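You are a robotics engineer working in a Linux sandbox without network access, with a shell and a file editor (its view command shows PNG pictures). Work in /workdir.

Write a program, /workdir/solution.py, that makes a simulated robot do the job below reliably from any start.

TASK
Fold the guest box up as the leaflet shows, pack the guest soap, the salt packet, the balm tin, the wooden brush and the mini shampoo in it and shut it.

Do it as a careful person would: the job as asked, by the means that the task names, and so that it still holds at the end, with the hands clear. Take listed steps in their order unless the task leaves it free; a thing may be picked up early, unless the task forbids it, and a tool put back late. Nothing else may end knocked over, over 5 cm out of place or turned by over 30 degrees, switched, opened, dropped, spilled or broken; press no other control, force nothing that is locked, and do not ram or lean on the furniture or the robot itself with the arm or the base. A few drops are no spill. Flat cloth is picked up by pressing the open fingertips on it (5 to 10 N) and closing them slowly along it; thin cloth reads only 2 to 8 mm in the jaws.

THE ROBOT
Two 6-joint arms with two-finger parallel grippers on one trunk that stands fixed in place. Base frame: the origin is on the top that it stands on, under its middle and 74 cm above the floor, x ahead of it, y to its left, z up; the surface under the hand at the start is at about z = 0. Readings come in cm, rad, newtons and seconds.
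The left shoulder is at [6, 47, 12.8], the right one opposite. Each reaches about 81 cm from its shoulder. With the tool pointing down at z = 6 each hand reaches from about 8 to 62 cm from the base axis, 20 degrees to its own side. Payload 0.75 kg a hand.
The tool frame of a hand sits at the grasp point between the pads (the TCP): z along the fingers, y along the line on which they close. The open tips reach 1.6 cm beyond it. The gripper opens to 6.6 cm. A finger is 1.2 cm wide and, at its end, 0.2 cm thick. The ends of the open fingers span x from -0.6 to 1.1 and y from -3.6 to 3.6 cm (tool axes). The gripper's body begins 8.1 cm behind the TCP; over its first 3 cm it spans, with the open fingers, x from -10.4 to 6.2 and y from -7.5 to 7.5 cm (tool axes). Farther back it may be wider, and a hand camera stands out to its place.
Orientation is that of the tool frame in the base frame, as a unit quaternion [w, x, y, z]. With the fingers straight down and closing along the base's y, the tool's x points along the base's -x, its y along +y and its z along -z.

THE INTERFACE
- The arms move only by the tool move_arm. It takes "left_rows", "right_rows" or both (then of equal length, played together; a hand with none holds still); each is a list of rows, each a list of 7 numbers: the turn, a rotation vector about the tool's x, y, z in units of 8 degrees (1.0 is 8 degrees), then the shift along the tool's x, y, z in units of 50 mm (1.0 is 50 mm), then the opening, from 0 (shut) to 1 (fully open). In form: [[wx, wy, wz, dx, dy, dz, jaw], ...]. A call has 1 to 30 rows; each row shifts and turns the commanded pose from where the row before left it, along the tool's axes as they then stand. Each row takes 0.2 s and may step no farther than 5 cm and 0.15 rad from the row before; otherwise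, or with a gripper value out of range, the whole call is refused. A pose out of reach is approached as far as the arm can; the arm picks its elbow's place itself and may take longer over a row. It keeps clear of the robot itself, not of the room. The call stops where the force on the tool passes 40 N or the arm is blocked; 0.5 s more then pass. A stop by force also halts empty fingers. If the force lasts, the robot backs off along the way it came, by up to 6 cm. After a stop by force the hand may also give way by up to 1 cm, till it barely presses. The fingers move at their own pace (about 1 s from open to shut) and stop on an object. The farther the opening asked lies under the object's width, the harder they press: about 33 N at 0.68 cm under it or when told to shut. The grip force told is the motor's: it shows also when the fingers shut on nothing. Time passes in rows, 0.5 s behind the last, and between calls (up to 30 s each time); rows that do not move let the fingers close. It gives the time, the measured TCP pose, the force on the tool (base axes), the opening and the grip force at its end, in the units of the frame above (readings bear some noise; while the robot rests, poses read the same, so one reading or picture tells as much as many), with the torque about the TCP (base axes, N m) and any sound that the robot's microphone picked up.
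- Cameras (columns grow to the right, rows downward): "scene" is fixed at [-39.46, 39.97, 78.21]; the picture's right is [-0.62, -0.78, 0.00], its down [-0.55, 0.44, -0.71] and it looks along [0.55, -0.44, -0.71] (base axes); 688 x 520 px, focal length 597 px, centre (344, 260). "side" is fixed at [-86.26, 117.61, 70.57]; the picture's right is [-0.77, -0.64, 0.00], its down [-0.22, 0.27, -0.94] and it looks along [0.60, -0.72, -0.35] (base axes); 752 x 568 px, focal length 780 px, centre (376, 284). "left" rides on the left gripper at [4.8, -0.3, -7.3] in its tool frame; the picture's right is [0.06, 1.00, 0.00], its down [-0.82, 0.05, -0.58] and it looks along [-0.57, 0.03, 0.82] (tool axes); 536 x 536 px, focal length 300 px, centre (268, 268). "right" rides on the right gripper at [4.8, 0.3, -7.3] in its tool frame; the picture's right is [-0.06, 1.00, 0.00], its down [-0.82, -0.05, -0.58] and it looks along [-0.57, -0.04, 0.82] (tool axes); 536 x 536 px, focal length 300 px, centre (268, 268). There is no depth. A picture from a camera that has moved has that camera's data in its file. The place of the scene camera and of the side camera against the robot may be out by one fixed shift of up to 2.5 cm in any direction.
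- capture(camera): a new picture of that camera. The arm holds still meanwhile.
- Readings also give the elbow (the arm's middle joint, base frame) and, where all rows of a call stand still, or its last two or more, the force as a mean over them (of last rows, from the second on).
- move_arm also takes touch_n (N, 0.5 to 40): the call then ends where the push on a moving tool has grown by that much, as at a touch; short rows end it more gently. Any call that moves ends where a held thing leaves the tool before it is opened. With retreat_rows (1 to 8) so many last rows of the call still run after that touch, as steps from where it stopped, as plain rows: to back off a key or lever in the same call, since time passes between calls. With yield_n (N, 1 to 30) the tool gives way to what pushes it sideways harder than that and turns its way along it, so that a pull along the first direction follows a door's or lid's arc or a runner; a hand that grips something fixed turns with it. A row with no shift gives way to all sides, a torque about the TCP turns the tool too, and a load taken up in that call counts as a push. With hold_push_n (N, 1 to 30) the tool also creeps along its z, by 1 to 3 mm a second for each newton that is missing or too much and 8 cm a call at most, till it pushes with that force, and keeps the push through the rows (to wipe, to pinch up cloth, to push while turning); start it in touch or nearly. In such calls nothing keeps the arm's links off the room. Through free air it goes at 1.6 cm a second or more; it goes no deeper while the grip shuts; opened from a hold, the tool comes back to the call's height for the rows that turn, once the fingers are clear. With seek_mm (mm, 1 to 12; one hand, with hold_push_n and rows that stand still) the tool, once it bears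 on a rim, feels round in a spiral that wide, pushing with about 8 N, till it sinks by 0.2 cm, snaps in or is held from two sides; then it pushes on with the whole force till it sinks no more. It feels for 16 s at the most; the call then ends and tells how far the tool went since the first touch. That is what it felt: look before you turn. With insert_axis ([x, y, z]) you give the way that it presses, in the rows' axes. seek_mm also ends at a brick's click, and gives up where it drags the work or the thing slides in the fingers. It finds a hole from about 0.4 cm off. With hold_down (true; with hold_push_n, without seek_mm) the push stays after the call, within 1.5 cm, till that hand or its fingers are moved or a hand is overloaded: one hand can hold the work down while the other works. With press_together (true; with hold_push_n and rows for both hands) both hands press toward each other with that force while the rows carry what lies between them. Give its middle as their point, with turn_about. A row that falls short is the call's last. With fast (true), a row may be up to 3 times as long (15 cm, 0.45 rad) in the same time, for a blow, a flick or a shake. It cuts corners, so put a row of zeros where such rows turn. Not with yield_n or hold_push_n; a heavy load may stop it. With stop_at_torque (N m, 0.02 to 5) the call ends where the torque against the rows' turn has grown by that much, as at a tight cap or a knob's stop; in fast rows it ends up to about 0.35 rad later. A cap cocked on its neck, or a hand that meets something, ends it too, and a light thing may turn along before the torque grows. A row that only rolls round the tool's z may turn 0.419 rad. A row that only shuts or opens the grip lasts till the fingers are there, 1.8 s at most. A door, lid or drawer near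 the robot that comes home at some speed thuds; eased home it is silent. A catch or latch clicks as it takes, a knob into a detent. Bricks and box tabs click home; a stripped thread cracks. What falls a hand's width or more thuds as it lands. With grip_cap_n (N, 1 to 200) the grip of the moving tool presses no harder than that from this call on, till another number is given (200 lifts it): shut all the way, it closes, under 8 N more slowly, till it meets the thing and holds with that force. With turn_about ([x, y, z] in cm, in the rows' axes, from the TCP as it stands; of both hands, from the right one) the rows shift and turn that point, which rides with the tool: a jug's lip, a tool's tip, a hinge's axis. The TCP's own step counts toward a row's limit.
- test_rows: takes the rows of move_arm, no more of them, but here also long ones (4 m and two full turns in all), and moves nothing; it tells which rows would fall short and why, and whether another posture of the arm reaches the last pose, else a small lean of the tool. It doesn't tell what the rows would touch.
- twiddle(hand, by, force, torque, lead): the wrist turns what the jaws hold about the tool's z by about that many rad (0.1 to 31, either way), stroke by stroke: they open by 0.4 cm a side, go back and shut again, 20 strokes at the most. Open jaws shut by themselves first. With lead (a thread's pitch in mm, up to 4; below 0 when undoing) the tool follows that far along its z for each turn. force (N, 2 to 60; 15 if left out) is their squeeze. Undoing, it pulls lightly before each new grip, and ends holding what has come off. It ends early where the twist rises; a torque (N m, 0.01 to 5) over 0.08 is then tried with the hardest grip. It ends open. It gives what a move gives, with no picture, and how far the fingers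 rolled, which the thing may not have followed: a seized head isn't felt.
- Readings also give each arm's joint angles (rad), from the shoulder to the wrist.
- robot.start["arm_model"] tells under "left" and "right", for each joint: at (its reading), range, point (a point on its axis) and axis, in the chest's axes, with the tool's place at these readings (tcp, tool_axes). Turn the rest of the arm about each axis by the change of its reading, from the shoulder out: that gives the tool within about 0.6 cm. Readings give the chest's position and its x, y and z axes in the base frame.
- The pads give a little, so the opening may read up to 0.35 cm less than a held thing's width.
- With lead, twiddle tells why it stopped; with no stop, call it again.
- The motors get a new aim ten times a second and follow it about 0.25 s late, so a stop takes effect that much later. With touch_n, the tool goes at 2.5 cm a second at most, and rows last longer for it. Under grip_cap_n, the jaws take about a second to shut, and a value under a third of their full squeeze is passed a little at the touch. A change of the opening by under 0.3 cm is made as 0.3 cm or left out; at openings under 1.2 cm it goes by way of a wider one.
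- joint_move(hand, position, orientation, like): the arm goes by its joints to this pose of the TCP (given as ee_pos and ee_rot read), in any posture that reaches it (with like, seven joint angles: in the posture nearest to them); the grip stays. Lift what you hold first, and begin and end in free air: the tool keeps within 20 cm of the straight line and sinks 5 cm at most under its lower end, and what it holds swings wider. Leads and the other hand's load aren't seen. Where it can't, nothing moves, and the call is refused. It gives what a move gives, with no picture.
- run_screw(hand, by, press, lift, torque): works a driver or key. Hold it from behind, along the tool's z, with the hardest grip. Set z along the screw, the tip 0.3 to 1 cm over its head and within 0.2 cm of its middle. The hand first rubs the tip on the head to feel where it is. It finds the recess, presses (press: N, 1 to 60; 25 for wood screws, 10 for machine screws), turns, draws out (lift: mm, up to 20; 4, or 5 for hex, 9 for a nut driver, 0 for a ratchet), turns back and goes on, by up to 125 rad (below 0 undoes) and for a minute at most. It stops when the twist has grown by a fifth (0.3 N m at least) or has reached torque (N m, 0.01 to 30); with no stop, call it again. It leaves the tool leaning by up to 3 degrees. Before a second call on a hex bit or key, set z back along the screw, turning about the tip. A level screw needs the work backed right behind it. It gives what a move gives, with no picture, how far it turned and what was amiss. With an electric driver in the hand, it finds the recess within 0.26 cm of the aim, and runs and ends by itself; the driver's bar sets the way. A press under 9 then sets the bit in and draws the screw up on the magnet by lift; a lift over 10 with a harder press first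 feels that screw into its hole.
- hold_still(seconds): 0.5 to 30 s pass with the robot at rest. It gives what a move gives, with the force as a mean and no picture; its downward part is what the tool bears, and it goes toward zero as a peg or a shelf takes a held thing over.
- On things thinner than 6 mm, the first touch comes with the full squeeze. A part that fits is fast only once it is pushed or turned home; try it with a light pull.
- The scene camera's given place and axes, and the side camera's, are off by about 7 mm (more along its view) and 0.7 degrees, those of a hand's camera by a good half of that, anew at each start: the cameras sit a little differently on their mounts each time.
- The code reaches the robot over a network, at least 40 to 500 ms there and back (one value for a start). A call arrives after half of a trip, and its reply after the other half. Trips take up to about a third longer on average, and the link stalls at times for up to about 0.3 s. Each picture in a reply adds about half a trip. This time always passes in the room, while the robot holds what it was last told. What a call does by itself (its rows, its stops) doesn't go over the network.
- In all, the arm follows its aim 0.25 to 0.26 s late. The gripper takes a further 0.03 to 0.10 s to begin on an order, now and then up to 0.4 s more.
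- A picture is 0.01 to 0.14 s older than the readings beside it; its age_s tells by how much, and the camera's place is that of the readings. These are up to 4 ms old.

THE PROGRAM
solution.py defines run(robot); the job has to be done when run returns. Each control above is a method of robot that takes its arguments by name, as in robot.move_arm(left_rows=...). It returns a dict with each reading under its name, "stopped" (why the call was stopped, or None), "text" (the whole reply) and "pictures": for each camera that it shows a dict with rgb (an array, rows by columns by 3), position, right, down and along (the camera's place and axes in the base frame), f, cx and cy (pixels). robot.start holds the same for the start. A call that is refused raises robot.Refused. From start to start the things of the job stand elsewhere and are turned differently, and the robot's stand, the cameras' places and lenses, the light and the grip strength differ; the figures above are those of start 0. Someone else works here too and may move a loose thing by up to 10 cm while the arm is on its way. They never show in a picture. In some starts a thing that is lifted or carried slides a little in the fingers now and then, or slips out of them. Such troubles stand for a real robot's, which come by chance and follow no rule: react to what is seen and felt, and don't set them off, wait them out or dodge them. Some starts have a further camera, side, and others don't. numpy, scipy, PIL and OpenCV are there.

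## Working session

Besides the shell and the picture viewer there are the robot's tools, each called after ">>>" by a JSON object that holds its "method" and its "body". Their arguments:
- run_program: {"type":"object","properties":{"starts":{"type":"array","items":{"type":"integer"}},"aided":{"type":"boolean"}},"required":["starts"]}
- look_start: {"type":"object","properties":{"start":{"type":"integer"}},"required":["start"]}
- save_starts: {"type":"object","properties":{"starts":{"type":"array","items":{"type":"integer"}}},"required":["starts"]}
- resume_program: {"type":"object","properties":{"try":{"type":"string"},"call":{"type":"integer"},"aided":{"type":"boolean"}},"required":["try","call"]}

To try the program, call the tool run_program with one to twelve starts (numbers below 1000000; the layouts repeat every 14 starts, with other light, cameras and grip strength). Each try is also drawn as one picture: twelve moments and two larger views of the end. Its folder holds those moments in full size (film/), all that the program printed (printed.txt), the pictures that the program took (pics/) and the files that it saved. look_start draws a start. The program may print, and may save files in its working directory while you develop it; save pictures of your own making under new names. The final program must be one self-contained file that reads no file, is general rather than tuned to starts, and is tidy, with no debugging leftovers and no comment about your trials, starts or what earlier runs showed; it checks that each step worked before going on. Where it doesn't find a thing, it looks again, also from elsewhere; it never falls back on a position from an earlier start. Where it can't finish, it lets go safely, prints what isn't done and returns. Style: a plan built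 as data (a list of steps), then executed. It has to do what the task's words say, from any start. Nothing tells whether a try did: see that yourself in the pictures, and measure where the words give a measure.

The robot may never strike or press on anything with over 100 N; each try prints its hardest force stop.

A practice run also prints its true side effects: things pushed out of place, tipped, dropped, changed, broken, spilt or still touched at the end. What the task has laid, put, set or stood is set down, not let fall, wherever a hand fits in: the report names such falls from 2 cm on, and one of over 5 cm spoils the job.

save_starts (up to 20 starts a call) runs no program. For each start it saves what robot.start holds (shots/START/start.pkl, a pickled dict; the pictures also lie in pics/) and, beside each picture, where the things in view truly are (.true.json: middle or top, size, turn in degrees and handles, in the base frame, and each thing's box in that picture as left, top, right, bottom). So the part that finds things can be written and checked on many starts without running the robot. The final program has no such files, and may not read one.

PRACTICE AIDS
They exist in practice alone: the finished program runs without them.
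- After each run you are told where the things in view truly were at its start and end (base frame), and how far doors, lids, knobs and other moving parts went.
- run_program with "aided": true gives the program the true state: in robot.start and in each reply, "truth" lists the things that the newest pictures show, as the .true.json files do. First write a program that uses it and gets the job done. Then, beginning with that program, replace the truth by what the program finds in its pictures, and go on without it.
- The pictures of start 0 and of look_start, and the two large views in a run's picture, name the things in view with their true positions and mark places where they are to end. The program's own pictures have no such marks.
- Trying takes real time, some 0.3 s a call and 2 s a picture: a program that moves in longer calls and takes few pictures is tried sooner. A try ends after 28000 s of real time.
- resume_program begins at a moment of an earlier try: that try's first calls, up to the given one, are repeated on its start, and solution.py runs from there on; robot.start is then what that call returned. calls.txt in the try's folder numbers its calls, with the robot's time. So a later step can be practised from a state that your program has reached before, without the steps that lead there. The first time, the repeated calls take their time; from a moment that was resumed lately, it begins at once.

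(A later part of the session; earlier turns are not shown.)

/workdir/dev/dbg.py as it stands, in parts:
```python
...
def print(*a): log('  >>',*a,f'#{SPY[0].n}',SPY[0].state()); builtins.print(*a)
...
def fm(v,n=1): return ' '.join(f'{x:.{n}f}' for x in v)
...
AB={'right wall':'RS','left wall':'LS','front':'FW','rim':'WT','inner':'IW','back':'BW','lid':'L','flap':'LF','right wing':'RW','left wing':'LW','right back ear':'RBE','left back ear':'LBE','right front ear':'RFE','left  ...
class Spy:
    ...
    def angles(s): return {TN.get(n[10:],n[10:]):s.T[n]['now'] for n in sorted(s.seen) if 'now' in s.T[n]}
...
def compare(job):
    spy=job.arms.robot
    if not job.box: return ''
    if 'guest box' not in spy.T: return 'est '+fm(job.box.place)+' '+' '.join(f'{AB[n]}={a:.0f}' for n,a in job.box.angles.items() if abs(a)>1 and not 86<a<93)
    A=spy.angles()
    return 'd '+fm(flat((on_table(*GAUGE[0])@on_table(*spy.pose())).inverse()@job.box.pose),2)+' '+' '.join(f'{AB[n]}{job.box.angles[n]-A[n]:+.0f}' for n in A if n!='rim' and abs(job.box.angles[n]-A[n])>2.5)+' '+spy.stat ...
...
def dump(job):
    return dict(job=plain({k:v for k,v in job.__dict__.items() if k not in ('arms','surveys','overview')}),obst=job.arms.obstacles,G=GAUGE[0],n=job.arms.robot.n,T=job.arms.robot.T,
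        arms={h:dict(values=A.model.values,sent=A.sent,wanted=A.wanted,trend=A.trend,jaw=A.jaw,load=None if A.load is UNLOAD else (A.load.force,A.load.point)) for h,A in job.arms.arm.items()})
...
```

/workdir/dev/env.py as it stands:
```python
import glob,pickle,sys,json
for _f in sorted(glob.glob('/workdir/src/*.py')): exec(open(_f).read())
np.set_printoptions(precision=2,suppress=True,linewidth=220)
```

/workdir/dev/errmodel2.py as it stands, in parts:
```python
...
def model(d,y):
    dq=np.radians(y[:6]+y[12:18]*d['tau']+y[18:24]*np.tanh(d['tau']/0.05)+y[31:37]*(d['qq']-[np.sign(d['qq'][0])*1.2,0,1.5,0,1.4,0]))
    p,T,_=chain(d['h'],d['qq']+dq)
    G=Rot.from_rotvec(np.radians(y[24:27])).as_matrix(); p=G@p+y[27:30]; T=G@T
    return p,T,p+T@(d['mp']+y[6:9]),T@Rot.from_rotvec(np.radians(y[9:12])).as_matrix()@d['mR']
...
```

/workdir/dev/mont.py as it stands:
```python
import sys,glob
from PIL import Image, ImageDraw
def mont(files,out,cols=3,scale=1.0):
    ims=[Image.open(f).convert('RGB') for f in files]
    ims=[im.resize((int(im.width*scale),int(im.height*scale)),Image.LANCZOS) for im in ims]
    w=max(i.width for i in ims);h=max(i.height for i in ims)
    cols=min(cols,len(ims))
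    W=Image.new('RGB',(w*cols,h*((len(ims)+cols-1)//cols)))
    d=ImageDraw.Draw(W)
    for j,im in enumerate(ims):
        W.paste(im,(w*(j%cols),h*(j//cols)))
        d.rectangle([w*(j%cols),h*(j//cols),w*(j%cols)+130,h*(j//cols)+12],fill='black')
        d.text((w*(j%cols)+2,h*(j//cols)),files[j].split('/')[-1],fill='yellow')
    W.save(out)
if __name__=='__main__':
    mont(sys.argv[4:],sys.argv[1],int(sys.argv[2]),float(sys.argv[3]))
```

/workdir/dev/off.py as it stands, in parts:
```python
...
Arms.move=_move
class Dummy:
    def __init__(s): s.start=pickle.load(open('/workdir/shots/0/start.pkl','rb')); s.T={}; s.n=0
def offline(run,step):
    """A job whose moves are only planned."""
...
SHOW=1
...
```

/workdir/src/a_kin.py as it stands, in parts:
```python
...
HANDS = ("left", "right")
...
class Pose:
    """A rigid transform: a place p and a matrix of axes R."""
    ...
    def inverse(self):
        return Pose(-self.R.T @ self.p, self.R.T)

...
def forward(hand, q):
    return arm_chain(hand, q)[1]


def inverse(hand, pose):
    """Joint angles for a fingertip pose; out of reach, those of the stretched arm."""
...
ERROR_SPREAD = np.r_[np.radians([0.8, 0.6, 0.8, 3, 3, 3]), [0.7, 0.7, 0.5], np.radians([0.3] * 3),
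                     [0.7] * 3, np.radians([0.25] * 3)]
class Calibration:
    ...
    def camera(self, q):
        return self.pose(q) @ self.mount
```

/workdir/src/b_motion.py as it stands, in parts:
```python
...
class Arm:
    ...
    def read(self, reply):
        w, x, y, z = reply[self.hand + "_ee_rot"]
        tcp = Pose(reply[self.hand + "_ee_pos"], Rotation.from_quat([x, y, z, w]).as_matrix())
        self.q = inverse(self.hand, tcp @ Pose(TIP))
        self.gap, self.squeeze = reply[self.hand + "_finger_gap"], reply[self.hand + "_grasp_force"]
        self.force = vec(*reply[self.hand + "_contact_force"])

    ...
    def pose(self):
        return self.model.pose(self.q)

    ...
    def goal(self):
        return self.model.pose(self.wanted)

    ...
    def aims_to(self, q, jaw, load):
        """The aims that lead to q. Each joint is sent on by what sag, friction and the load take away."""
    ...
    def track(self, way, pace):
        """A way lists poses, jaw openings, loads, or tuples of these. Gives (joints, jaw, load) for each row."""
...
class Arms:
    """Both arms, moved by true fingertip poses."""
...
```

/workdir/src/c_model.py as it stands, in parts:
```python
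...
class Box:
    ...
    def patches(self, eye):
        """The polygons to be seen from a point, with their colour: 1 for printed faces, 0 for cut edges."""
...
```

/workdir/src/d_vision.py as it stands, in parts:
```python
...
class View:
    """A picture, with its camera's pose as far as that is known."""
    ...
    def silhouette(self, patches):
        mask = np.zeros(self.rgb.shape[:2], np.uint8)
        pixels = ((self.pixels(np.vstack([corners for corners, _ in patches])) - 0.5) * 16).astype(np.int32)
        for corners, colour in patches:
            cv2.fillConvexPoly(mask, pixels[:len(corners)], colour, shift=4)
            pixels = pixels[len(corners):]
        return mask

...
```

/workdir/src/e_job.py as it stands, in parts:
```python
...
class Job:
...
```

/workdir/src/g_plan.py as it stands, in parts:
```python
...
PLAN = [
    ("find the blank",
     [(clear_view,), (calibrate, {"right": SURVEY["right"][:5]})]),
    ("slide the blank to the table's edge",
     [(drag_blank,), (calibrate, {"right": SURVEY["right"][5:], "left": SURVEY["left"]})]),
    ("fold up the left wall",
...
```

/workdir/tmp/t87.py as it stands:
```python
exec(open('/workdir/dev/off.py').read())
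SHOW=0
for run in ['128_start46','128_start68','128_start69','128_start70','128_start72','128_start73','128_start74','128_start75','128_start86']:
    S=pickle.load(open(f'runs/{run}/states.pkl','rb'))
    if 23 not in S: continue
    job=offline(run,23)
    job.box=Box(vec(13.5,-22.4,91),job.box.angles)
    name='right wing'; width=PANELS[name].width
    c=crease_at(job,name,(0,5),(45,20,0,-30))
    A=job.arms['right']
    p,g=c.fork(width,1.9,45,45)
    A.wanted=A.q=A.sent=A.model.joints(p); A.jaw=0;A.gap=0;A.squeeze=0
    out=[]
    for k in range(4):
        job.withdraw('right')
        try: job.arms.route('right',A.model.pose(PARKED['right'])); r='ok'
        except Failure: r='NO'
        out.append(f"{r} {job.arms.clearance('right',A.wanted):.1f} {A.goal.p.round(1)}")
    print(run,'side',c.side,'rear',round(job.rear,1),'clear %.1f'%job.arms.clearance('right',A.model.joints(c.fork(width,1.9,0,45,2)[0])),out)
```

```bash
cd /workdir && sed -i 's/^class Dummy:/class Dummy:\n    Refused=KeyError/' dev/off.py && python tmp/t87.py; grep -l "meet the robot" runs/12[3-8]_start*/log.txt | while read f; do echo $f; grep -A3 "meet the robot" $f | grep -v test | cut -c1-190| head -8; done
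```

```text
128_start46 side -1 rear -9.0 clear 2.9 ['NO 2.4 [-14.7 -11.9   2. ]', 'NO 2.4 [-14.7 -11.9   2. ]', 'NO 2.4 [-14.7 -11.9   2. ]', 'NO 2.4 [-14.7 -11.9   2. ]']
   right 5 to [-14.76  -8.33   5.51] clear 0.4 joint margin 0.00
   right 1 to [-14.76  -8.33   5.51] clear 0.4 joint margin 0.00
   right 3 to [-14.76  -8.33   5.51] clear 0.4 joint margin 0.00
   right 1 to [-14.76  -8.33   5.51] clear 0.4 joint margin 0.00
   right 3 to [-14.76  -8.33   5.51] clear 0.4 joint margin 0.00
   right 1 to [-14.76  -8.33   5.51] clear 0.4 joint margin 0.00
   right 3 to [-14.76  -8.33   5.51] clear 0.4 joint margin 0.00
128_start69 side -1 rear -8.6 clear 2.4 ['NO 0.4 [-14.8  -8.3   5.5]', 'NO 0.4 [-14.8  -8.3   5.5]', 'NO 0.4 [-14.8  -8.3   5.5]', 'NO 0.4 [-14.8  -8.3   5.5]']
128_start70 side -1 rear -9.9 clear 3.6 ['NO 3.3 [-14.7 -11.9   2. ]', 'NO 3.3 [-14.7 -11.9   2. ]', 'NO 3.3 [-14.7 -11.9   2. ]', 'NO 3.3 [-14.7 -11.9   2. ]']
   right 5 to [-14.76  -8.33   5.51] clear 0.5 joint margin 0.00
   right 1 to [-14.76  -8.33   5.51] clear 0.5 joint margin 0.00
   right 3 to [-14.76  -8.33   5.51] clear 0.5 joint margin 0.00
   right 1 to [-14.76  -8.33   5.51] clear 0.5 joint margin 0.00
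   right 3 to [-14.76  -8.33   5.51] clear 0.5 joint margin 0.00
   right 1 to [-14.76  -8.33   5.51] clear 0.5 joint margin 0.00
   right 3 to [-14.76  -8.33   5.51] clear 0.5 joint margin 0.00
128_start72 side -1 rear -8.4 clear 2.5 ['NO 0.5 [-14.8  -8.3   5.5]', 'NO 0.5 [-14.8  -8.3   5.5]', 'NO 0.5 [-14.8  -8.3   5.5]', 'NO 0.5 [-14.8  -8.3   5.5]']
   right 5 to [-14.76  -8.33   5.51] clear 0.4 joint margin 0.03
   right 1 to [-14.76  -8.33   5.51] clear 0.4 joint margin 0.03
   right 3 to [-14.76  -8.33   5.51] clear 0.4 joint margin 0.03
   right 1 to [-14.76  -8.33   5.51] clear 0.4 joint margin 0.03
   right 3 to [-14.76  -8.33   5.51] clear 0.4 joint margin 0.03
   right 1 to [-14.76  -8.33   5.51] clear 0.4 joint margin 0.03
   right 3 to [-14.76  -8.33   5.51] clear 0.4 joint margin 0.03
128_start73 side -1 rear -8.9 clear 2.4 ['NO 0.4 [-14.8  -8.3   5.5]', 'NO 0.4 [-14.8  -8.3   5.5]', 'NO 0.4 [-14.8  -8.3   5.5]', 'NO 0.4 [-14.8  -8.3   5.5]']
128_start74 side -1 rear -8.9 clear 2.8 ['NO 0.9 [-14.8  -8.3   5.5]', 'NO 0.9 [-14.8  -8.3   5.5]', 'NO 0.9 [-14.8  -8.3   5.5]', 'NO 0.9 [-14.8  -8.3   5.5]']
128_start75 side -1 rear -9.2 clear 3.9 ['NO 3.6 [-14.7 -11.9   2. ]', 'NO 3.6 [-14.7 -11.9   2. ]', 'NO 3.6 [-14.7 -11.9   2. ]', 'NO 3.6 [-14.7 -11.9   2. ]']
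   right 5 to [-14.76  -8.33   5.51] clear 0.4 joint margin 0.00
   right 1 to [-14.76  -8.33   5.51] clear 0.4 joint margin 0.00
   right 3 to [-14.76  -8.33   5.51] clear 0.4 joint margin 0.00
   right 1 to [-14.76  -8.33   5.51] clear 0.4 joint margin 0.00
   right 3 to [-14.76  -8.33   5.51] clear 0.4 joint margin 0.00
   right 1 to [-14.76  -8.33   5.51] clear 0.4 joint margin 0.00
   right 3 to [-14.76  -8.33   5.51] clear 0.4 joint margin 0.00
128_start86 side -1 rear -8.5 clear 2.4 ['NO 0.4 [-14.8  -8.3   5.5]', 'NO 0.4 [-14.8  -8.3   5.5]', 'NO 0.4 [-14.8  -8.3   5.5]', 'NO 0.4 [-14.8  -8.3   5.5]']
runs/126_start55/log.txt
   !! #260 ["right hand out of reach, approached as far as the arm can: row 4 (row 4: the arm would meet the robot's body; short by 0.9 cm and 0.052 rad)"]
  #260 r at -14.8 -29.4 3.1 err 0.0 0.0 0.0 F -0 1 2 gap 4.35 0 | 12.9 -15.3 90.3 
  >> fold the lid's left wing and its flap: the right arm was stopped #260 | 12.9 -15.3 90.3 
   recovered #271 d -0.01 0.01 0.11 IW-3 | 12.9 -15.3 90.3 
   !! #274 ["right hand out of reach, approached as far as the arm can: row 4 (row 4: the arm would meet the robot's body; short by 0.3 cm and 0.017 rad)"]
  #274 r at -15.2 -29.2 2.6 err 0.0 0.0 0.0 F -0 0 2 gap 4.39 0 | 12.9 -15.3 90.3 
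  >> fold the lid's left wing and its flap: the right arm was stopped #274 | 12.9 -15.3 90.3 
   recovered #285 d 0.00 0.02 0.11 IW-3 | 12.9 -15.3 90.3 
runs/128_start70/log.txt
    carry #371 z -0.42 0.00 -0.91 n1 true 1.2 5.8 -1
    locate #374 right 6.6 -14.0 91.0 true 0.1 -0.0 -0
32 #374 pack wooden brush d -0.30 0.14 1.03 IW-4 RBE+4 | 12.7 -14.8 89.5 RBE=86 RS=90
runs/128_start72/log.txt
    nudge #388 true 5.2 31.7 23
    locate #390 left 4.5 31.5 24.5 true 0.6 -0.1 -1
runs/128_start86/log.txt
    nudge #378 true 4.3 31.3 23
    locate #380 left 3.8 31.3 24.7 true 0.5 -0.2 -1
```

```bash
cd /workdir && cat src/d_vision.py | sed -n 1,330p; ls runs/129_start87/pics | grep png | tr '\n' ' '
```

```text
# ---------------------------------------------------------------- pictures

def ramp(values, low, high):
    return np.clip((values - low) / (high - low), 0, 1)


def sample(image, pixels):
    return map_coordinates(image, [pixels[..., 1] - 0.5, pixels[..., 0] - 0.5], order=1, mode="nearest")


class View:
    """A picture, with its camera's pose as far as that is known."""

    def __init__(self, name, picture, arm=None):
        self.name, self.rgb = name, np.asarray(picture["rgb"])
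        self.f, self.centre = picture["f"], vec(picture["cx"], picture["cy"])
        given = np.column_stack([picture["right"], picture["down"], picture["along"]])
        self.camera = Pose(picture["position"], Rotation.from_matrix(given).as_matrix())
        if arm is not None:
            self.q, self.camera = arm.q, arm.model.camera(arm.q)
        self.smooth = cv2.GaussianBlur(self.rgb, (0, 0), 0.7).astype(np.float32)
        red, blue = self.smooth[..., 0], self.smooth[..., 2]
        self.blueness = (blue - red) / (blue + red + 25)
        self.lit = ramp(self.smooth.max(2), 70, 100)        # the robot is dark, and may hide anything
        self.card = ramp(self.blueness, 0.17, 0.27) - ramp(self.blueness, 0.17, 0.07) * self.lit

    def pixels(self, points, camera=None):
        camera = camera or self.camera
        local = (points - camera.p) @ camera.R
        return local[..., :2] / np.maximum(local[..., 2:], 0.5) * self.f + self.centre

    def shows(self, pixels, margin=3):
        size = vec(*self.rgb.shape[1::-1])
        return np.all((pixels > margin) & (pixels < size - margin), axis=-1)

    def silhouette(self, patches):
        mask = np.zeros(self.rgb.shape[:2], np.uint8)
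        pixels = ((self.pixels(np.vstack([corners for corners, _ in patches])) - 0.5) * 16).astype(np.int32)
        for corners, colour in patches:
            cv2.fillConvexPoly(mask, pixels[:len(corners)], colour, shift=4)
            pixels = pixels[len(corners):]
        return mask

    def support(self, patches, evidence):
        """The sum of the evidence (1 for, -1 against) over the pixels that the patches cover."""
        mask = self.silhouette(patches)
        return cv2.mean(evidence, mask)[0] * cv2.countNonZero(mask)


def climb(score, guess, spread, rounds=18):
    """Find where the score is highest, by a cloud of trials that moves and shrinks toward its best."""
    random = np.random.default_rng(0)
    mean, covariance = vec(*guess), np.diag(np.square(spread))
    for _ in range(rounds):
        trials = random.multivariate_normal(mean, covariance, 16 + 6 * len(mean))
        best = trials[np.argsort([-score(trial) for trial in trials])[:len(trials) // 4]]
        covariance = 0.5 * covariance + 0.5 * (best - mean).T @ (best - mean) / len(best)
        mean = best.mean(0)
    return mean


def box_support(views, box):
    return sum(view.support(box.patches(view.camera.p), view.card) for view in views)


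def fit_box(views, box, ranges=None, spread=1.5, rounds=18):
    """Fit the box's place to the views, and those of its angles for which a range is given."""
    ranges = ranges or {}
    low, high = np.reshape(list(ranges.values()), (-1, 2)).T

    def state(x):
        return Box(x[:3], box.angles | dict(zip(ranges, np.clip(x[3:], low, high) if len(x) > 3 else ())))

    def score(x):
        return box_support(views, state(x))

    place = climb(score, box.place, vec(1, 1, 3) * spread, rounds)
    if not ranges:
        return state(place)
    grid = np.linspace(low, high, min(60, int(200 ** (1 / len(ranges))))).T
    guess = max((np.r_[spot, angles] for spot in (box.place, place) for angles in product(*grid)), key=score)
    return state(climb(score, guess, [0.25, 0.25, 0.7] + [2.5] * len(ranges), 14))


def find_blank(view):
    """The flat blank's place, from no knowledge but that it lies on the table within the arms' reach."""
    trials = [Box((x, y, yaw)) for x in range(-5, 50, 5) for y in range(-50, 51, 5) for yaw in range(-180, 180, 20)]
    trials.sort(key=lambda trial: -box_support([view], trial))
    return max((fit_box([view], trial, spread=2.5) for trial in trials[:6]), key=lambda box: box_support([view], box))


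TABLE = np.array([(-9.5, -64, 0), (59, -64, 0), (59, 60, 0), (-9.5, 60, 0)])
TABLE_DEPTH = 71
LEAFLET_FACE = np.array([(0, -21, 0), (0, 21, 0), (13.5, 21, 26.5), (13.5, -21, 26.5)])


def find_rear_edge(view):
    """The x of the table's rear edge: where, seen from behind, the wood gives way to the floor."""
    xs = np.arange(-20, -5, 0.1)
    pixels = view.pixels(np.array([[(x, y, -3) for y in range(-36, 16)] for x in xs]))
    blueness = sample(view.blueness, pixels)
    steps = (blueness[:-8] - blueness[8:]) * (blueness[:-8] < 0.05) * view.shows(pixels[:-8])
    return xs[4 + steps.sum(1).argmax()]


def paper(view):
    wood = ramp(view.blueness, -0.15, -0.25)
    return (1 - wood) * ramp(view.smooth.min(2), 110, 150) * view.silhouette([(TABLE, 1)]) - wood * view.lit


def find_leaflet(views):
    """The pose of the leaflet, a tent of white paper, from where its front hides the wood."""
    evidence = {view: paper(view) for view in views}

    def score(x):
        return sum(view.support([(on_table(*x) @ LEAFLET_FACE, 1)], evidence[view]) for view in views)

    guess = max(product(range(15, 50, 3), range(-40, 41, 4), range(-45, 46, 9)), key=score)
    return on_table(*climb(score, guess, (2, 2, 5)))


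def wall_shape(x):
    """One vast sphere for the wall behind the table."""
    return vec(x + 1e4, 0, 0, 1e4)


def leaflet_shape(pose):
    """Spheres on the leaflet's two slopes."""
    section = np.vstack([np.linspace((0, 0, 0), (13.5, 0, 26.5), 11), np.linspace((14, 0, 24), (19.3, 0, 0), 7)])
    points = np.vstack([section + y * Y for y in np.linspace(-21, 21, 15)])
    return np.c_[pose @ points, np.ones(len(points))]


# ---------------------------------------------------------------- calibration on the flat blank

OUTLINE = np.array([
    (0, -20.25), (3.6, -20.25), (3.7, -20.56), (6.9, -20.56), (7.0, -20.25), (9.08, -20.25), (9.37, -15.13),
    (9.37, -14.46), (9.9, -14.83), (13.73, -14.83), (14.76, -12.8), (14.76, -8.83), (14.95, -8.83),
    (14.95, 8.83), (14.76, 8.83), (14.76, 12.8), (13.73, 14.83), (9.9, 14.83), (9.2, 14.99), (10.42, 15.36),
    (11.81, 16.71), (12.86, 18.32), (13.68, 19.97), (13.68, 29.22), (9.24, 31.03), (9.24, 31.77),
    (8.68, 31.8), (7.53, 36.2), (0, 36.2)])


def outline_samples(spacing=0.5):
    """Points on the flat blank's outline and their outward normals."""
    points, normals = [], []
    for a, b in zip(OUTLINE, OUTLINE[1:]):
        length = np.linalg.norm(b - a)
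        count = int(length / spacing) if length > 0.9 else 0
        for k in range(count):
            points.append([*(a + (b - a) * (k + 0.5) / count), CARD])
            normals.append([(b - a)[1] / length, (a - b)[0] / length, 0])
    mirror = vec(-1, 1, 1)
    return np.r_[points, points * mirror], np.r_[normals, normals * mirror]


EDGE, EDGE_NORMALS = outline_samples()


def card_edges(view, pixels, normals, span):
    """Near each pixel, along its normal, the place where the card ends, and whether there is one."""
    steps = np.arange(-span, span + 0.1, 0.5)
    profile = sample(view.blueness, pixels[:, None] + normals[:, None] * steps[:, None])
    drop = profile[:, :-2] - profile[:, 2:]
    peak = drop.max(1)
    near = abs(np.arange(drop.shape[1]) - drop.argmax(1)[:, None]) < 4
    weight = np.clip(drop - peak[:, None] / 2, 0, None) * near
    edges = pixels + normals * (weight @ steps[1:-1] / (weight.sum(1) + 1e-9) + 0.8)[:, None]
    found = (view.shows(pixels, span) & (peak > 0.08) & (sample(view.card, edges - 3.5 * normals) > 0.5)
             & (sample(view.card, edges + 4 * normals) < -0.8))
    return edges, found


def match_blank(view, blank):
    """Match the flat blank's outline in a view. Gives the outline's points, their pixels and normals."""
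    camera = fit_box([view], blank, spread=2.5).pose.inverse() @ view.camera

    def moved(x):
        return Pose(camera.p + x[:3], from_rotvec(x[3:] / 30) @ camera.R)

    x = np.zeros(6)
    for span in (10, 6, 4, 3):
        points = EDGE.copy()
        points[((moved(x).p - EDGE) * EDGE_NORMALS).sum(1) > 0, 2] = 0.18
        pixels = view.pixels(points, moved(x))
        along = view.pixels(points + 0.05 * np.cross(EDGE_NORMALS, Z), moved(x)) - pixels
        normals = np.c_[along[:, 1], -along[:, 0]] / (np.linalg.norm(along, axis=1)[:, None] + 1e-9)
        edges, found = card_edges(view, pixels, normals, span)
        if found.sum() < 50:
            return None
        points, edges, normals = points[found], edges[found], normals[found]
        fit = least_squares(lambda x: np.r_[((view.pixels(points, moved(x)) - edges) * normals).sum(1), 0.25 * x],
                            x, loss="soft_l1", f_scale=0.7)
        x = fit.x
    good = abs(fit.fun[:-6]) < 1.0
    return (points[good], edges[good], normals[good]) if good.mean() > 0.7 else None


def outline_misfit(view, camera, match):
    points, edges, normals = match
    return ((view.pixels(points, camera) - edges) * normals).sum(1) / 2


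FINGER_CORNERS = np.array([(0.5, -3.34, 0), (0.5, 3.34, 0)])


def fingertip_pixels(views):
    """Where the open fingers' near corners lie in a hand camera's pictures."""
    bright = np.max([view.rgb.max(2) for view in views], axis=0).astype(np.float32)
    bright = cv2.resize(cv2.GaussianBlur(bright, (0, 0), 0.6), None, fx=3, fy=3, interpolation=cv2.INTER_CUBIC)
    rows, columns = np.nonzero(cv2.morphologyEx((bright < 100).astype(np.uint8), cv2.MORPH_OPEN, np.ones((3, 3))))
    dark = (np.c_[columns, rows] + 0.5) / 3
    corners = []
    for side, expected in zip((1, -1), views[0].pixels(FINGER_CORNERS, MOUNT[views[0].name])):
        near = dark[np.linalg.norm(dark - expected, axis=1) < 85]
        if len(near) == 0:
            raise Failure("the fingertips do not show in the hand's pictures")
        corners.append(near[np.argmax(near @ vec(0.55 * side, -0.83))] + vec(0.4 * side, -0.6))
    return np.array(corners)


def fit_calibration(surveys, models):
    """Fit the arms' errors and the blank's places to surveys: pairs of a place and a list of (view, match)."""
    own = {hand: [view for _, seen in surveys for view, _ in seen if view.name == hand] for hand in HANDS}
    tips = {hand: fingertip_pixels(views) for hand, views in own.items() if views}
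    count = 3 * len(surveys)

    def unpack(x):
        errors = x[count:].reshape(-1, 18) * ERROR_SPREAD
        return x[:count].reshape(-1, 3), {hand: Calibration(hand, e) for hand, e in zip(tips, errors)}

    def misfit(x):
        places, fitted = unpack(x)
        outlines = [outline_misfit(view, on_table(*place).inverse() @ fitted[view.name].camera(view.q), match)
                    for place, (_, seen) in zip(places, surveys) for view, match in seen]
        fingers = [(own[hand][0].pixels(FINGER_CORNERS, fitted[hand].mount) - tips[hand]).ravel() for hand in tips]
        return np.concatenate([x[count:], *outlines, *fingers])

    start = np.concatenate([place for place, _ in surveys] + [models[hand].values / ERROR_SPREAD for hand in tips])
    return unpack(least_squares(misfit, start, loss="soft_l1", f_scale=2, max_nfev=25).x)


def fit_camera(view, blank, match):
    """A fixed camera's pose from its picture of the flat blank."""
    def moved(x):
        return Pose(view.camera.p + 1.5 * x[:3], from_rotvec(np.radians(0.7) * x[3:]) @ view.camera.R)

    def misfit(x):
        return np.r_[x, outline_misfit(view, blank.pose.inverse() @ moved(x), match)]

    return moved(least_squares(misfit, np.zeros(6), loss="soft_l1", f_scale=2).x)


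def looking(hand, place, target, top):
    """The fingertip pose at which the hand's camera, at a place, sees a target between the fingertips."""
    along = unit(vec(*target) - place)
    right = unit(np.cross(along, top))
    camera = Pose(place, np.column_stack([right, np.cross(along, right), along]) @ turn(X, -12))
    return camera @ MOUNT[hand].inverse()


000_left.png 000_right.png 000_scene.png 000_side.png 006_scene.png 009_right.png 012_right.png 015_right.png 017_right.png 022_right.png 026_scene.png 040_scene.png 043_right.png 047_right.png 050_right.png 054_left.png 057_left.png 060_left.png 064_left.png 068_left.png 070_scene.png 072_right.png 073_scene.png 082_right.png 083_scene.png 089_right.png 090_scene.png 104_right.png 105_scene.png 121_right.png 122_scene.png 137_right.png 138_scene.png 146_right.png 147_scene.png 155_right.png 156_scene.png 164_right.png 165_scene.png 173_right.png 174_scene.png 188_right.png 189_scene.png 198_right.png 199_scene.png 207_right.png 208_scene.png 216_right.png 217_scene.png 226_right.png 227_scene.png 251_right.png 252_scene.png 276_right.png 277_scene.png 286_right.png 287_scene.png 
```

>>> {"method": "save_starts", "body": {"starts": [87,88,89,90,91,92,93,94,95,96,97,98]}}

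```text
shots/87: start.pkl, pics/000_scene.true.json, pics/000_right.true.json, pics/000_left.true.json, pics/000_side.true.json
shots/88: start.pkl, pics/000_scene.true.json, pics/000_right.true.json, pics/000_left.true.json, pics/000_side.true.json
shots/89: start.pkl, pics/000_scene.true.json, pics/000_right.true.json, pics/000_left.true.json, pics/000_side.true.json
shots/90: start.pkl, pics/000_scene.true.json, pics/000_right.true.json, pics/000_left.true.json, pics/000_side.true.json
shots/91: start.pkl, pics/000_scene.true.json, pics/000_right.true.json, pics/000_left.true.json, pics/000_side.true.json
shots/92: start.pkl, pics/000_scene.true.json, pics/000_right.true.json, pics/000_left.true.json, pics/000_side.true.json
shots/93: start.pkl, pics/000_scene.true.json, pics/000_right.true.json, pics/000_left.true.json, pics/000_side.true.json
shots/94: start.pkl, pics/000_scene.true.json, pics/000_right.true.json, pics/000_left.true.json, pics/000_side.true.json
shots/95: start.pkl, pics/000_scene.true.json, pics/000_right.true.json, pics/000_left.true.json, pics/000_side.true.json
shots/96: start.pkl, pics/000_scene.true.json, pics/000_right.true.json, pics/000_left.true.json, pics/000_side.true.json
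shots/97: start.pkl, pics/000_scene.true.json, pics/000_right.true.json, pics/000_left.true.json, pics/000_side.true.json
shots/98: start.pkl, pics/000_scene.true.json, pics/000_right.true.json, pics/000_left.true.json, pics/000_side.true.json
```

```bash
cd /workdir && cat > dev/replay.py <<'E'
"""replay.py RUN: the program's reasoning on the pictures of a clean run; moves are only planned."""
import sys,glob,json
exec(open('/workdir/dev/off.py').read())
RUN=sys.argv[1]; start=pickle.load(open(f"shots/{RUN.split('start')[1]}/start.pkl",'rb'))
job=offline('128_start69',1); SHOW=0
rob=Dummy(); rob.start=start; job=Job(rob)
TRAIL=[]
def move(s,ways,pace=3.0,**k):
    for h,w in ways.items():
        A=s[h]
        for st in A.track(w,pace):
            A.aims_to(*st); A.q=A.wanted; TRAIL.append((ACT[0],h,{a:s[a].wanted for a in HANDS}))
        A.gap=max(A.jaw,0.2)
    return True
Arms.move=move; Arms.allows=lambda *a:True
def cam(p): return Pose(p['position'],Rotation.from_matrix(np.column_stack([p['right'],p['down'],p['along']])).as_matrix())
mount={h:forward(h,job.arms[h].q).inverse()@cam(start['pictures'][h]) for h in HANDS}
files=[f for f in sorted(glob.glob(f'runs/{RUN}/pics/*.png')) if '/000_' not in f]
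def picture(job,name):
    if not files: raise Enough
    f=files.pop(0); assert name in f,(name,f)
    p=json.load(open(f[:-3]+'json')); p['rgb']=cv2.imread(f)[...,::-1].copy(); A=job.arms.arm.get(name)
    if A:
        A.q=inverse(name,cam(p)@mount[name].inverse())
        if np.linalg.norm(A.pose.p-A.goal.p)>1: print('   off',f,A.pose.p,A.goal.p)
    v=View(name,p,A)
    if name=='scene' and job.scene_camera: v.camera=job.scene_camera
    VIEWS.append(v); return v
VIEWS=[]; Job.picture=picture
def touch_down(job,hand,pose,force=5): job.move(hand,pose); return 0
ACT=[0]; k=0
try:
    for name,acts in PLAN:
        for f,*a in acts:
            ACT[0]=f'{k} {f.__name__}'; f(job,*a); k+=1
            print(ACT[0],fm(job.box.place),' '.join(f'{AB[n]}={a:.0f}' for n,a in job.box.angles.items() if abs(a)>1),files[:1])
except Enough: pass
except Exception: traceback.print_exc()
for h in HANDS: print(h,job.arms[h].model.values/ERROR_SPREAD)
print('rear',job.rear)
pickle.dump((TRAIL,{h:job.arms[h].model.values for h in HANDS},job.arms.obstacles),open(f'tmp/trail_{RUN}.pkl','wb'))
for i,v in enumerate(VIEWS[-2:]):
    m=v.silhouette(job.box.patches(v.camera.p)); im=v.rgb[...,::-1].copy()
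    cv2.drawContours(im,cv2.findContours(m,cv2.RETR_LIST,cv2.CHAIN_APPROX_NONE)[0],-1,(0,255,0),1); cv2.imwrite(f'tmp/rp{i}.png',im)
E
time python dev/replay.py 129_start87 && python dev/mont.py tmp/m87.png 2 1.0 tmp/rp0.png tmp/rp1.png
```

```text
0 clear_view 14.5 -15.0 10.0  ['runs/129_start87/pics/009_right.png']
1 calibrate 12.7 -17.4 9.6  ['runs/129_start87/pics/040_scene.png']
2 drag_blank 1.2 -19.5 7.9  ['runs/129_start87/pics/043_right.png']
3 calibrate 0.8 -19.4 7.9  ['runs/129_start87/pics/072_right.png']
4 fold_rear_walls 1.0 -19.5 7.4 LS=78 ['runs/129_start87/pics/089_right.png']
5 tow_by_side 4.4 -20.3 6.6 LS=78 ['runs/129_start87/pics/104_right.png']
    prise #0 est 3.5 -20.3 6.1 RS=4 LS=78
    prise #0 est 1.4 -20.4 5.1 RS=20 LS=78
    prise #0 est 0.3 -20.3 4.9 RS=46 LS=78
6 start_fold 0.3 -20.3 4.9 RS=46 LS=78 ['runs/129_start87/pics/146_right.png']
7 square_up -1.9 -19.7 0.0 RS=90 LS=78 ['runs/129_start87/pics/164_right.png']
8 square_up 0.7 -19.2 5.3 RS=90 LS=87 ['runs/129_start87/pics/188_right.png']
9 tow_back 0.7 -19.2 5.3 RS=90 LS=87 ['runs/129_start87/pics/188_right.png']
10 hold_flap 0.7 -19.2 5.3 RS=90 LS=87 ['runs/129_start87/pics/188_right.png']
11 square_up 1.1 -19.1 6.6 RS=90 RBE=91 LS=87 ['runs/129_start87/pics/198_right.png']
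12 square_up 0.1 -19.0 4.2 RS=90 RBE=91 LS=87 LBE=90 ['runs/129_start87/pics/207_right.png']
13 square_up -0.1 -19.0 3.6 RS=90 RBE=91 LS=87 LBE=90 LFE=90 ['runs/129_start87/pics/216_right.png']
14 square_up -0.2 -18.9 3.5 RS=90 RBE=91 RFE=91 LS=87 LBE=90 LFE=90 ['runs/129_start87/pics/226_right.png']
15 let_go -0.2 -18.9 3.5 RS=90 RBE=91 RFE=91 LS=87 LBE=90 LFE=90 ['runs/129_start87/pics/226_right.png']
16 tow_by_side 15.6 -15.6 18.1 RS=90 RBE=91 RFE=91 LS=87 LBE=90 LFE=90 ['runs/129_start87/pics/251_right.png']
17 hold_base 15.6 -15.6 18.1 RS=90 RBE=91 RFE=91 LS=87 LBE=90 LFE=90 ['runs/129_start87/pics/251_right.png']
18 raise_front 15.7 -15.7 17.4 FW=41 WT=6 IW=6 RS=90 RBE=91 RFE=91 LS=87 LBE=90 LFE=90 ['runs/129_start87/pics/276_right.png']
19 roll_over 15.7 -15.7 17.4 FW=41 WT=6 IW=6 RS=90 RBE=91 RFE=91 LS=87 LBE=90 LFE=90 ['runs/129_start87/pics/276_right.png']
20 lock_front 15.6 -15.6 17.6 FW=90 WT=90 IW=90 RS=90 RBE=91 RFE=90 LS=90 LBE=90 LFE=90 ['runs/129_start87/pics/286_right.png']
21 let_go 15.6 -15.6 17.6 FW=90 WT=90 IW=90 RS=90 RBE=91 RFE=90 LS=90 LBE=90 LFE=90 ['runs/129_start87/pics/286_right.png']
22 tow_lid_out 12.9 -22.4 89.0 FW=90 WT=90 IW=90 RS=90 RBE=91 RFE=90 LS=90 LBE=90 LFE=90 []
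left [ 0.76 -0.53 -0.23 -1.31  0.24  0.31  0.37 -0.02 -0.18 -0.97  0.99  0.27 -0.09 -0.73  0.01  1.37  0.06 -0.11]
right [-0.03  0.26  0.03 -0.61  0.68 -1.04 -0.37  0.02 -0.29 -0.38 -0.62 -0.01 -0.24 -0.33  0.39 -1.18  0.31  0.02]
rear -9.199999999999847
real	0m43.315s
user	0m43.979s
sys	0m0.609s
```

View /workdir/tmp/m87.png

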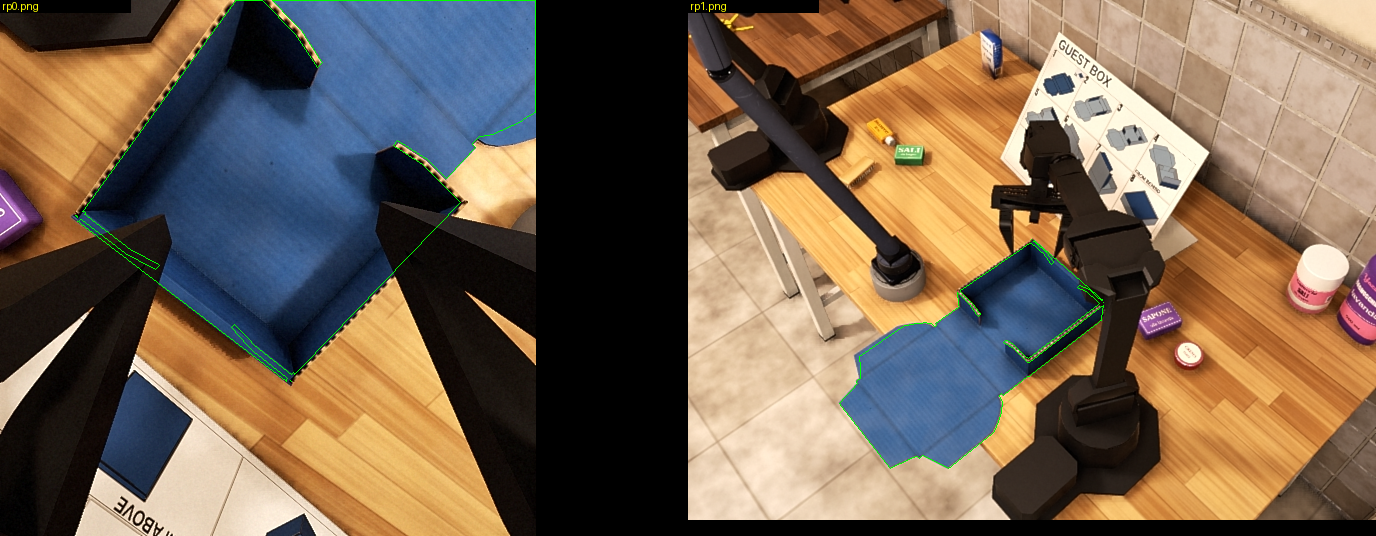

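```bash
cd /workdir && python - <<'E'
import re
s=open('dev/replay.py').read()
s=s.replace("ACT[0]=f'{k} {f.__name__}'; f(job,*a); k+=1","ACT[0]=f'{k} {f.__name__}'; S[k]=dump(job); f(job,*a); k+=1").replace("ACT=[0]; k=0","ACT=[0]; k=0; S={}")
s+="""
if len(sys.argv)>2:
    k,n=map(int,sys.argv[2:]); S[k]['n']=n; pickle.dump({k:pickle.dumps(S[k])},open(f'runs/{RUN}/states.pkl','wb'))
"""
open('dev/replay.py','w').write(s)
E
(python dev/replay.py 129_start87 23 251 > tmp/r87.txt 2>&1 &) ; python dev/replay.py 129_start90 2>&1 | tail -25 | cut -c1-200; tail -3 tmp/r87.txt; cat src/f_steps3.py
```

```text
12 square_up 1.1 -20.5 3.3 RS=90 RBE=90 LS=88 LBE=90 ['runs/129_start90/pics/179_right.png']
13 square_up 1.0 -20.5 3.4 RS=90 RBE=90 LS=88 LBE=90 LFE=89 ['runs/129_start90/pics/188_right.png']
14 square_up 1.3 -20.5 3.9 RS=90 RBE=90 RFE=91 LS=88 LBE=90 LFE=89 ['runs/129_start90/pics/199_right.png']
15 let_go 1.3 -20.5 3.9 RS=90 RBE=90 RFE=91 LS=88 LBE=90 LFE=89 ['runs/129_start90/pics/199_right.png']
16 tow_by_side 15.5 -15.8 18.1 RS=90 RBE=90 RFE=91 LS=88 LBE=90 LFE=89 ['runs/129_start90/pics/225_right.png']
17 hold_base 15.5 -15.8 18.1 RS=90 RBE=90 RFE=91 LS=88 LBE=90 LFE=89 ['runs/129_start90/pics/225_right.png']
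18 raise_front 15.4 -15.8 17.4 FW=41 WT=6 IW=6 RS=90 RBE=90 RFE=91 LS=88 LBE=90 LFE=89 ['runs/129_start90/pics/248_right.png']
19 roll_over 15.4 -15.8 17.4 FW=41 WT=6 IW=6 RS=90 RBE=90 RFE=91 LS=88 LBE=90 LFE=89 ['runs/129_start90/pics/248_right.png']
20 lock_front 15.4 -15.6 17.6 FW=90 WT=90 IW=90 RS=90 RBE=90 RFE=90 LS=90 LBE=90 LFE=90 ['runs/129_start90/pics/258_right.png']
21 let_go 15.4 -15.6 17.6 FW=90 WT=90 IW=90 RS=90 RBE=90 RFE=90 LS=90 LBE=90 LFE=90 ['runs/129_start90/pics/258_right.png']
22 tow_lid_out 13.1 -22.8 89.1 FW=90 WT=90 IW=90 RS=90 RBE=90 RFE=90 LS=90 LBE=90 LFE=90 ['runs/129_start90/pics/267_right.png']
23 start_fold 13.5 -22.7 89.6 FW=90 WT=90 IW=90 RS=90 RBE=90 RFE=90 RW=65 LS=90 LBE=90 LFE=90 ['runs/129_start90/pics/275_right.png']
24 square_up 13.8 -23.7 89.6 FW=90 WT=90 IW=90 RS=90 RBE=90 RFE=90 RW=89 LS=90 LBE=90 LFE=90 ['runs/129_start90/pics/281_right.png']
25 tow_lid_out 12.7 -15.2 89.6 FW=90 WT=90 IW=90 RS=90 RBE=90 RFE=90 RW=89 LS=90 LBE=90 LFE=90 ['runs/129_start90/pics/289_right.png']
26 start_fold 13.2 -15.1 89.0 FW=90 WT=90 IW=90 RS=90 RBE=90 RFE=90 RW=89 LS=90 LBE=90 LFE=90 LW=70 ['runs/129_start90/pics/297_right.png']
27 square_up 13.2 -14.4 87.1 FW=90 WT=90 IW=90 RS=90 RBE=90 RFE=90 RW=89 LS=90 LBE=90 LFE=90 LW=92 ['runs/129_start90/pics/305_right.png']
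28 start_fold 13.4 -14.6 87.1 FW=90 WT=90 IW=90 LF=76 RS=90 RBE=90 RFE=90 RW=89 LS=90 LBE=90 LFE=90 LW=92 ['runs/129_start90/pics/311_right.png']
29 tow_by_front 12.5 -15.2 90.9 FW=90 WT=90 IW=90 LF=76 RS=90 RBE=90 RFE=90 RW=89 LS=90 LBE=90 LFE=90 LW=92 ['runs/129_start90/pics/314_left.png']
    locate #0 right 40.6 -52.1 -0.5 
    carry #0 z -0.26 0.00 -0.97 n1 
   off runs/129_start90/pics/332_right.png [ 15.22 -18.68  13.07] [ 40.76 -51.53  13.06]
   off runs/129_start90/pics/334_left.png [30.52 16.29 12.83] [35.56 25.58 27.06]
left [ 1.01 -0.22  0.52 -0.74  0.03 -1.52  0.16  0.23  0.23  0.33 -0.53  0.34 -0.2  -0.47  0.46 -0.55 -0.56 -0.3 ]
right [-0.64  0.44  0.31  0.37 -0.09 -0.36 -0.16 -0.23 -0.13  0.3  -1.52 -0.23 -0.44 -0.19  0.18  1.33  2.02 -0.18]
rear -8.899999999999842
left [ 0.76 -0.53 -0.23 -1.31  0.24  0.31  0.37 -0.02 -0.18 -0.97  0.99  0.27 -0.09 -0.73  0.01  1.37  0.06 -0.11]
right [-0.03  0.26  0.03 -0.61  0.68 -1.04 -0.37  0.02 -0.29 -0.38 -0.62 -0.01 -0.24 -0.33  0.39 -1.18  0.31  0.02]
rear -9.199999999999847
# ---------------------------------------------------------------- shutting

LID_RANGES = {"back": (0, 93), "lid": (0, 95)}


class Lid:
    """Poses for the open right hand at the lid's edge. Angles are the lid's against the table: 180 is shut."""

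    gap = 6.5

    def __init__(self, box):
        self.crease = Crease(box.crease("back", (-1, 0)), 1)
        self.angle = box.angles["back"] + box.angles["lid"]
        self.tucked = self.angle > 168

    def under(self, angle, back=None, play=0.0):
        """The outer finger lies against the lid's printed face."""
        tilt = min(157 - angle, 50)
        back = back or min(angle * 0.8 if angle < 50 else angle - 10, 90)
        tip = on_panel(5.33, back) + on_panel(17.44, angle, 0.15 + play) - on_panel(2.2, max(angle, 90 - tilt))
        return self.crease.outer(tip, tilt, self.gap)

    def over(self, angle, out, down=2.3, gap=gap):
        """The outer finger lies on the lid; the inner one is out beyond its edge and down along the flap."""
        slope = angle + np.degrees(np.arcsin((down + 0.2) / gap))
        return self.crease.inner(5.33 * Z + on_panel(17.29 + out, angle, -down), 180 - slope, gap)

    def span(self, angle, gap=gap, down=2.3):
        """A pose and opening with the outer finger always on one spot of the lid, so that it does not drag the box."""
        return self.over(angle, np.sqrt(gap ** 2 - (down + 0.2) ** 2) - 5.0, down, gap), gap


def tow_for_lid(job):
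    if Lid(job.box).angle < 110:
        tow_by_front(job, FOR_LID)


def swing_lid(job):
    """Swing the lid over till its flap hangs above the front wall. The left hand steadies the box."""
    lid = Lid(job.box)
    steady = job.box.pose @ Pose((3.0, -8.82, 3.2), axes(-Z * cos(40) - X * sin(40), X))
    touch = 0.15 + 2.3 / np.tan(np.radians(job.box.angles["flap"]))
    job.doubt |= LID_RANGES
    if lid.tucked:
        return
    if lid.angle > 121:
        job.fly("right", lid.over(lid.angle - 25, 3), lid.gap)
        job.move("right", lid.over(lid.angle - 10, 2), lid.over(min(lid.angle, 156), 1.5))
    else:
        approach = [lid.crease.outer(vec(x, 0, z), tilt, lid.gap)
                    for x, z, tilt in ((27.5, 9, 20), (27.5, 2, 40), (24.5, -1, 50))]
        if lid.angle > 12:
            first = lid.under(lid.angle, job.box.angles["back"], 0.9)
            approach = [first @ Pose(-7 * Z), first]
        job.fly("right", approach[0], lid.gap)
        job.fly("left", steady.shifted(7 * Z), 4.0)
        job.move("left", steady, 0.0, WAIT, WAIT)
        job.move("right", *approach[1:], *map(lid.under, np.arange(120, lid.angle - 1, -5)[::-1]))
        job.move("right", lid.over(122, 3), lid.over(122, touch - 0.4), pace=1.0)
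        job.arms.rest(4)
        job.move("left", 3.0, WAIT, WAIT, steady @ Pose(-12 * Z))
    angles = np.linspace(np.clip(lid.angle, 124, 156), 156, 9)
    job.move("right", *(lid.over(angle, touch - (156 - angle) / 80) for angle in angles))


def tuck_flap(job):
    """Bend the flap in with the jaws and lower it behind the front wall. The left hand backs the box."""
    lid, box = Lid(job.box), job.box.pose
    if lid.tucked:
        job.fly("right", *lid.span(165, down=0))
        return
    back, R = box.R @ Y, axes(-Z * cos(30) - X * sin(30), Y)
    stop = box @ Pose((-1, 10.6, 4.2), R)
    way = [box @ Pose(p, R) for p in ((21, -4, 12), (17, 4, 10), (10, 6, 8.5), (6, 9.5, 7.5), (1, 11.6, 6))]
    if job.parked("left"):
        job.fly("left", way[0])
    job.move("left", 0.0, *way, stop.shifted(0.8 * back), stop, WAIT)
    for gap, force in ((lid.gap, 0), (5.8, 3), (5.2, 5)):
        job.arms.move({"right": [(*lid.span(156, gap), Load(force * back)), WAIT, WAIT], "left": [Load(-force * back)]})
    for angle in (162, 167, 171):
        job.move("right", lid.span(angle - 2, 5.2), lid.span(angle, 5.2), WAIT)
    job.arms.move({"right": [(*lid.span(171, 5.8), UNLOAD), lid.span(171, down=2.2), WAIT, WAIT], "left": [UNLOAD]})
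    job.move("right", lid.span(172, down=1.5), lid.span(174, down=0.8))
    job.move("left", stop.shifted(0.8 * back), *way[:0:-1])


def expect_lid_at(job, least):
    job.assume({"back": 90, "lid": 90, "flap": 88})
    job.doubt = {"lid": LID_RANGES["lid"]}
    job.look()
    if Lid(job.box).angle < least:
        job.doubt |= LID_RANGES
        raise Failure("the lid does not stay down")


def lower_lid(job):
    lid = Lid(job.box)
    for angle, down in ((177, 0.0), (181, -0.4), (182, -0.6)):
        job.move("right", lid.span(angle - 1, down=down + 0.2), lid.span(angle, down=down), WAIT)
    job.arms.rest(10)
    job.move("right", job.arms["right"].goal.shifted(12 * Z))
    job.park("left")
    expect_lid_at(job, 169)


def press_lid(job):
    """Press on the lid near its edge till the flap is all the way in."""
    top = Crease(job.box.crease("front"), -1).middle((-3.6, 0, 5.2), 0) @ on_table(0, 0, -35)
    job.doubt["lid"] = LID_RANGES["lid"]
    job.fly("right", top.shifted(6 * Z), 0.0)
    touch_down(job, "right", top, 14)
    job.arms.rest(12)
    job.move("right", top.shifted(6 * Z))
```

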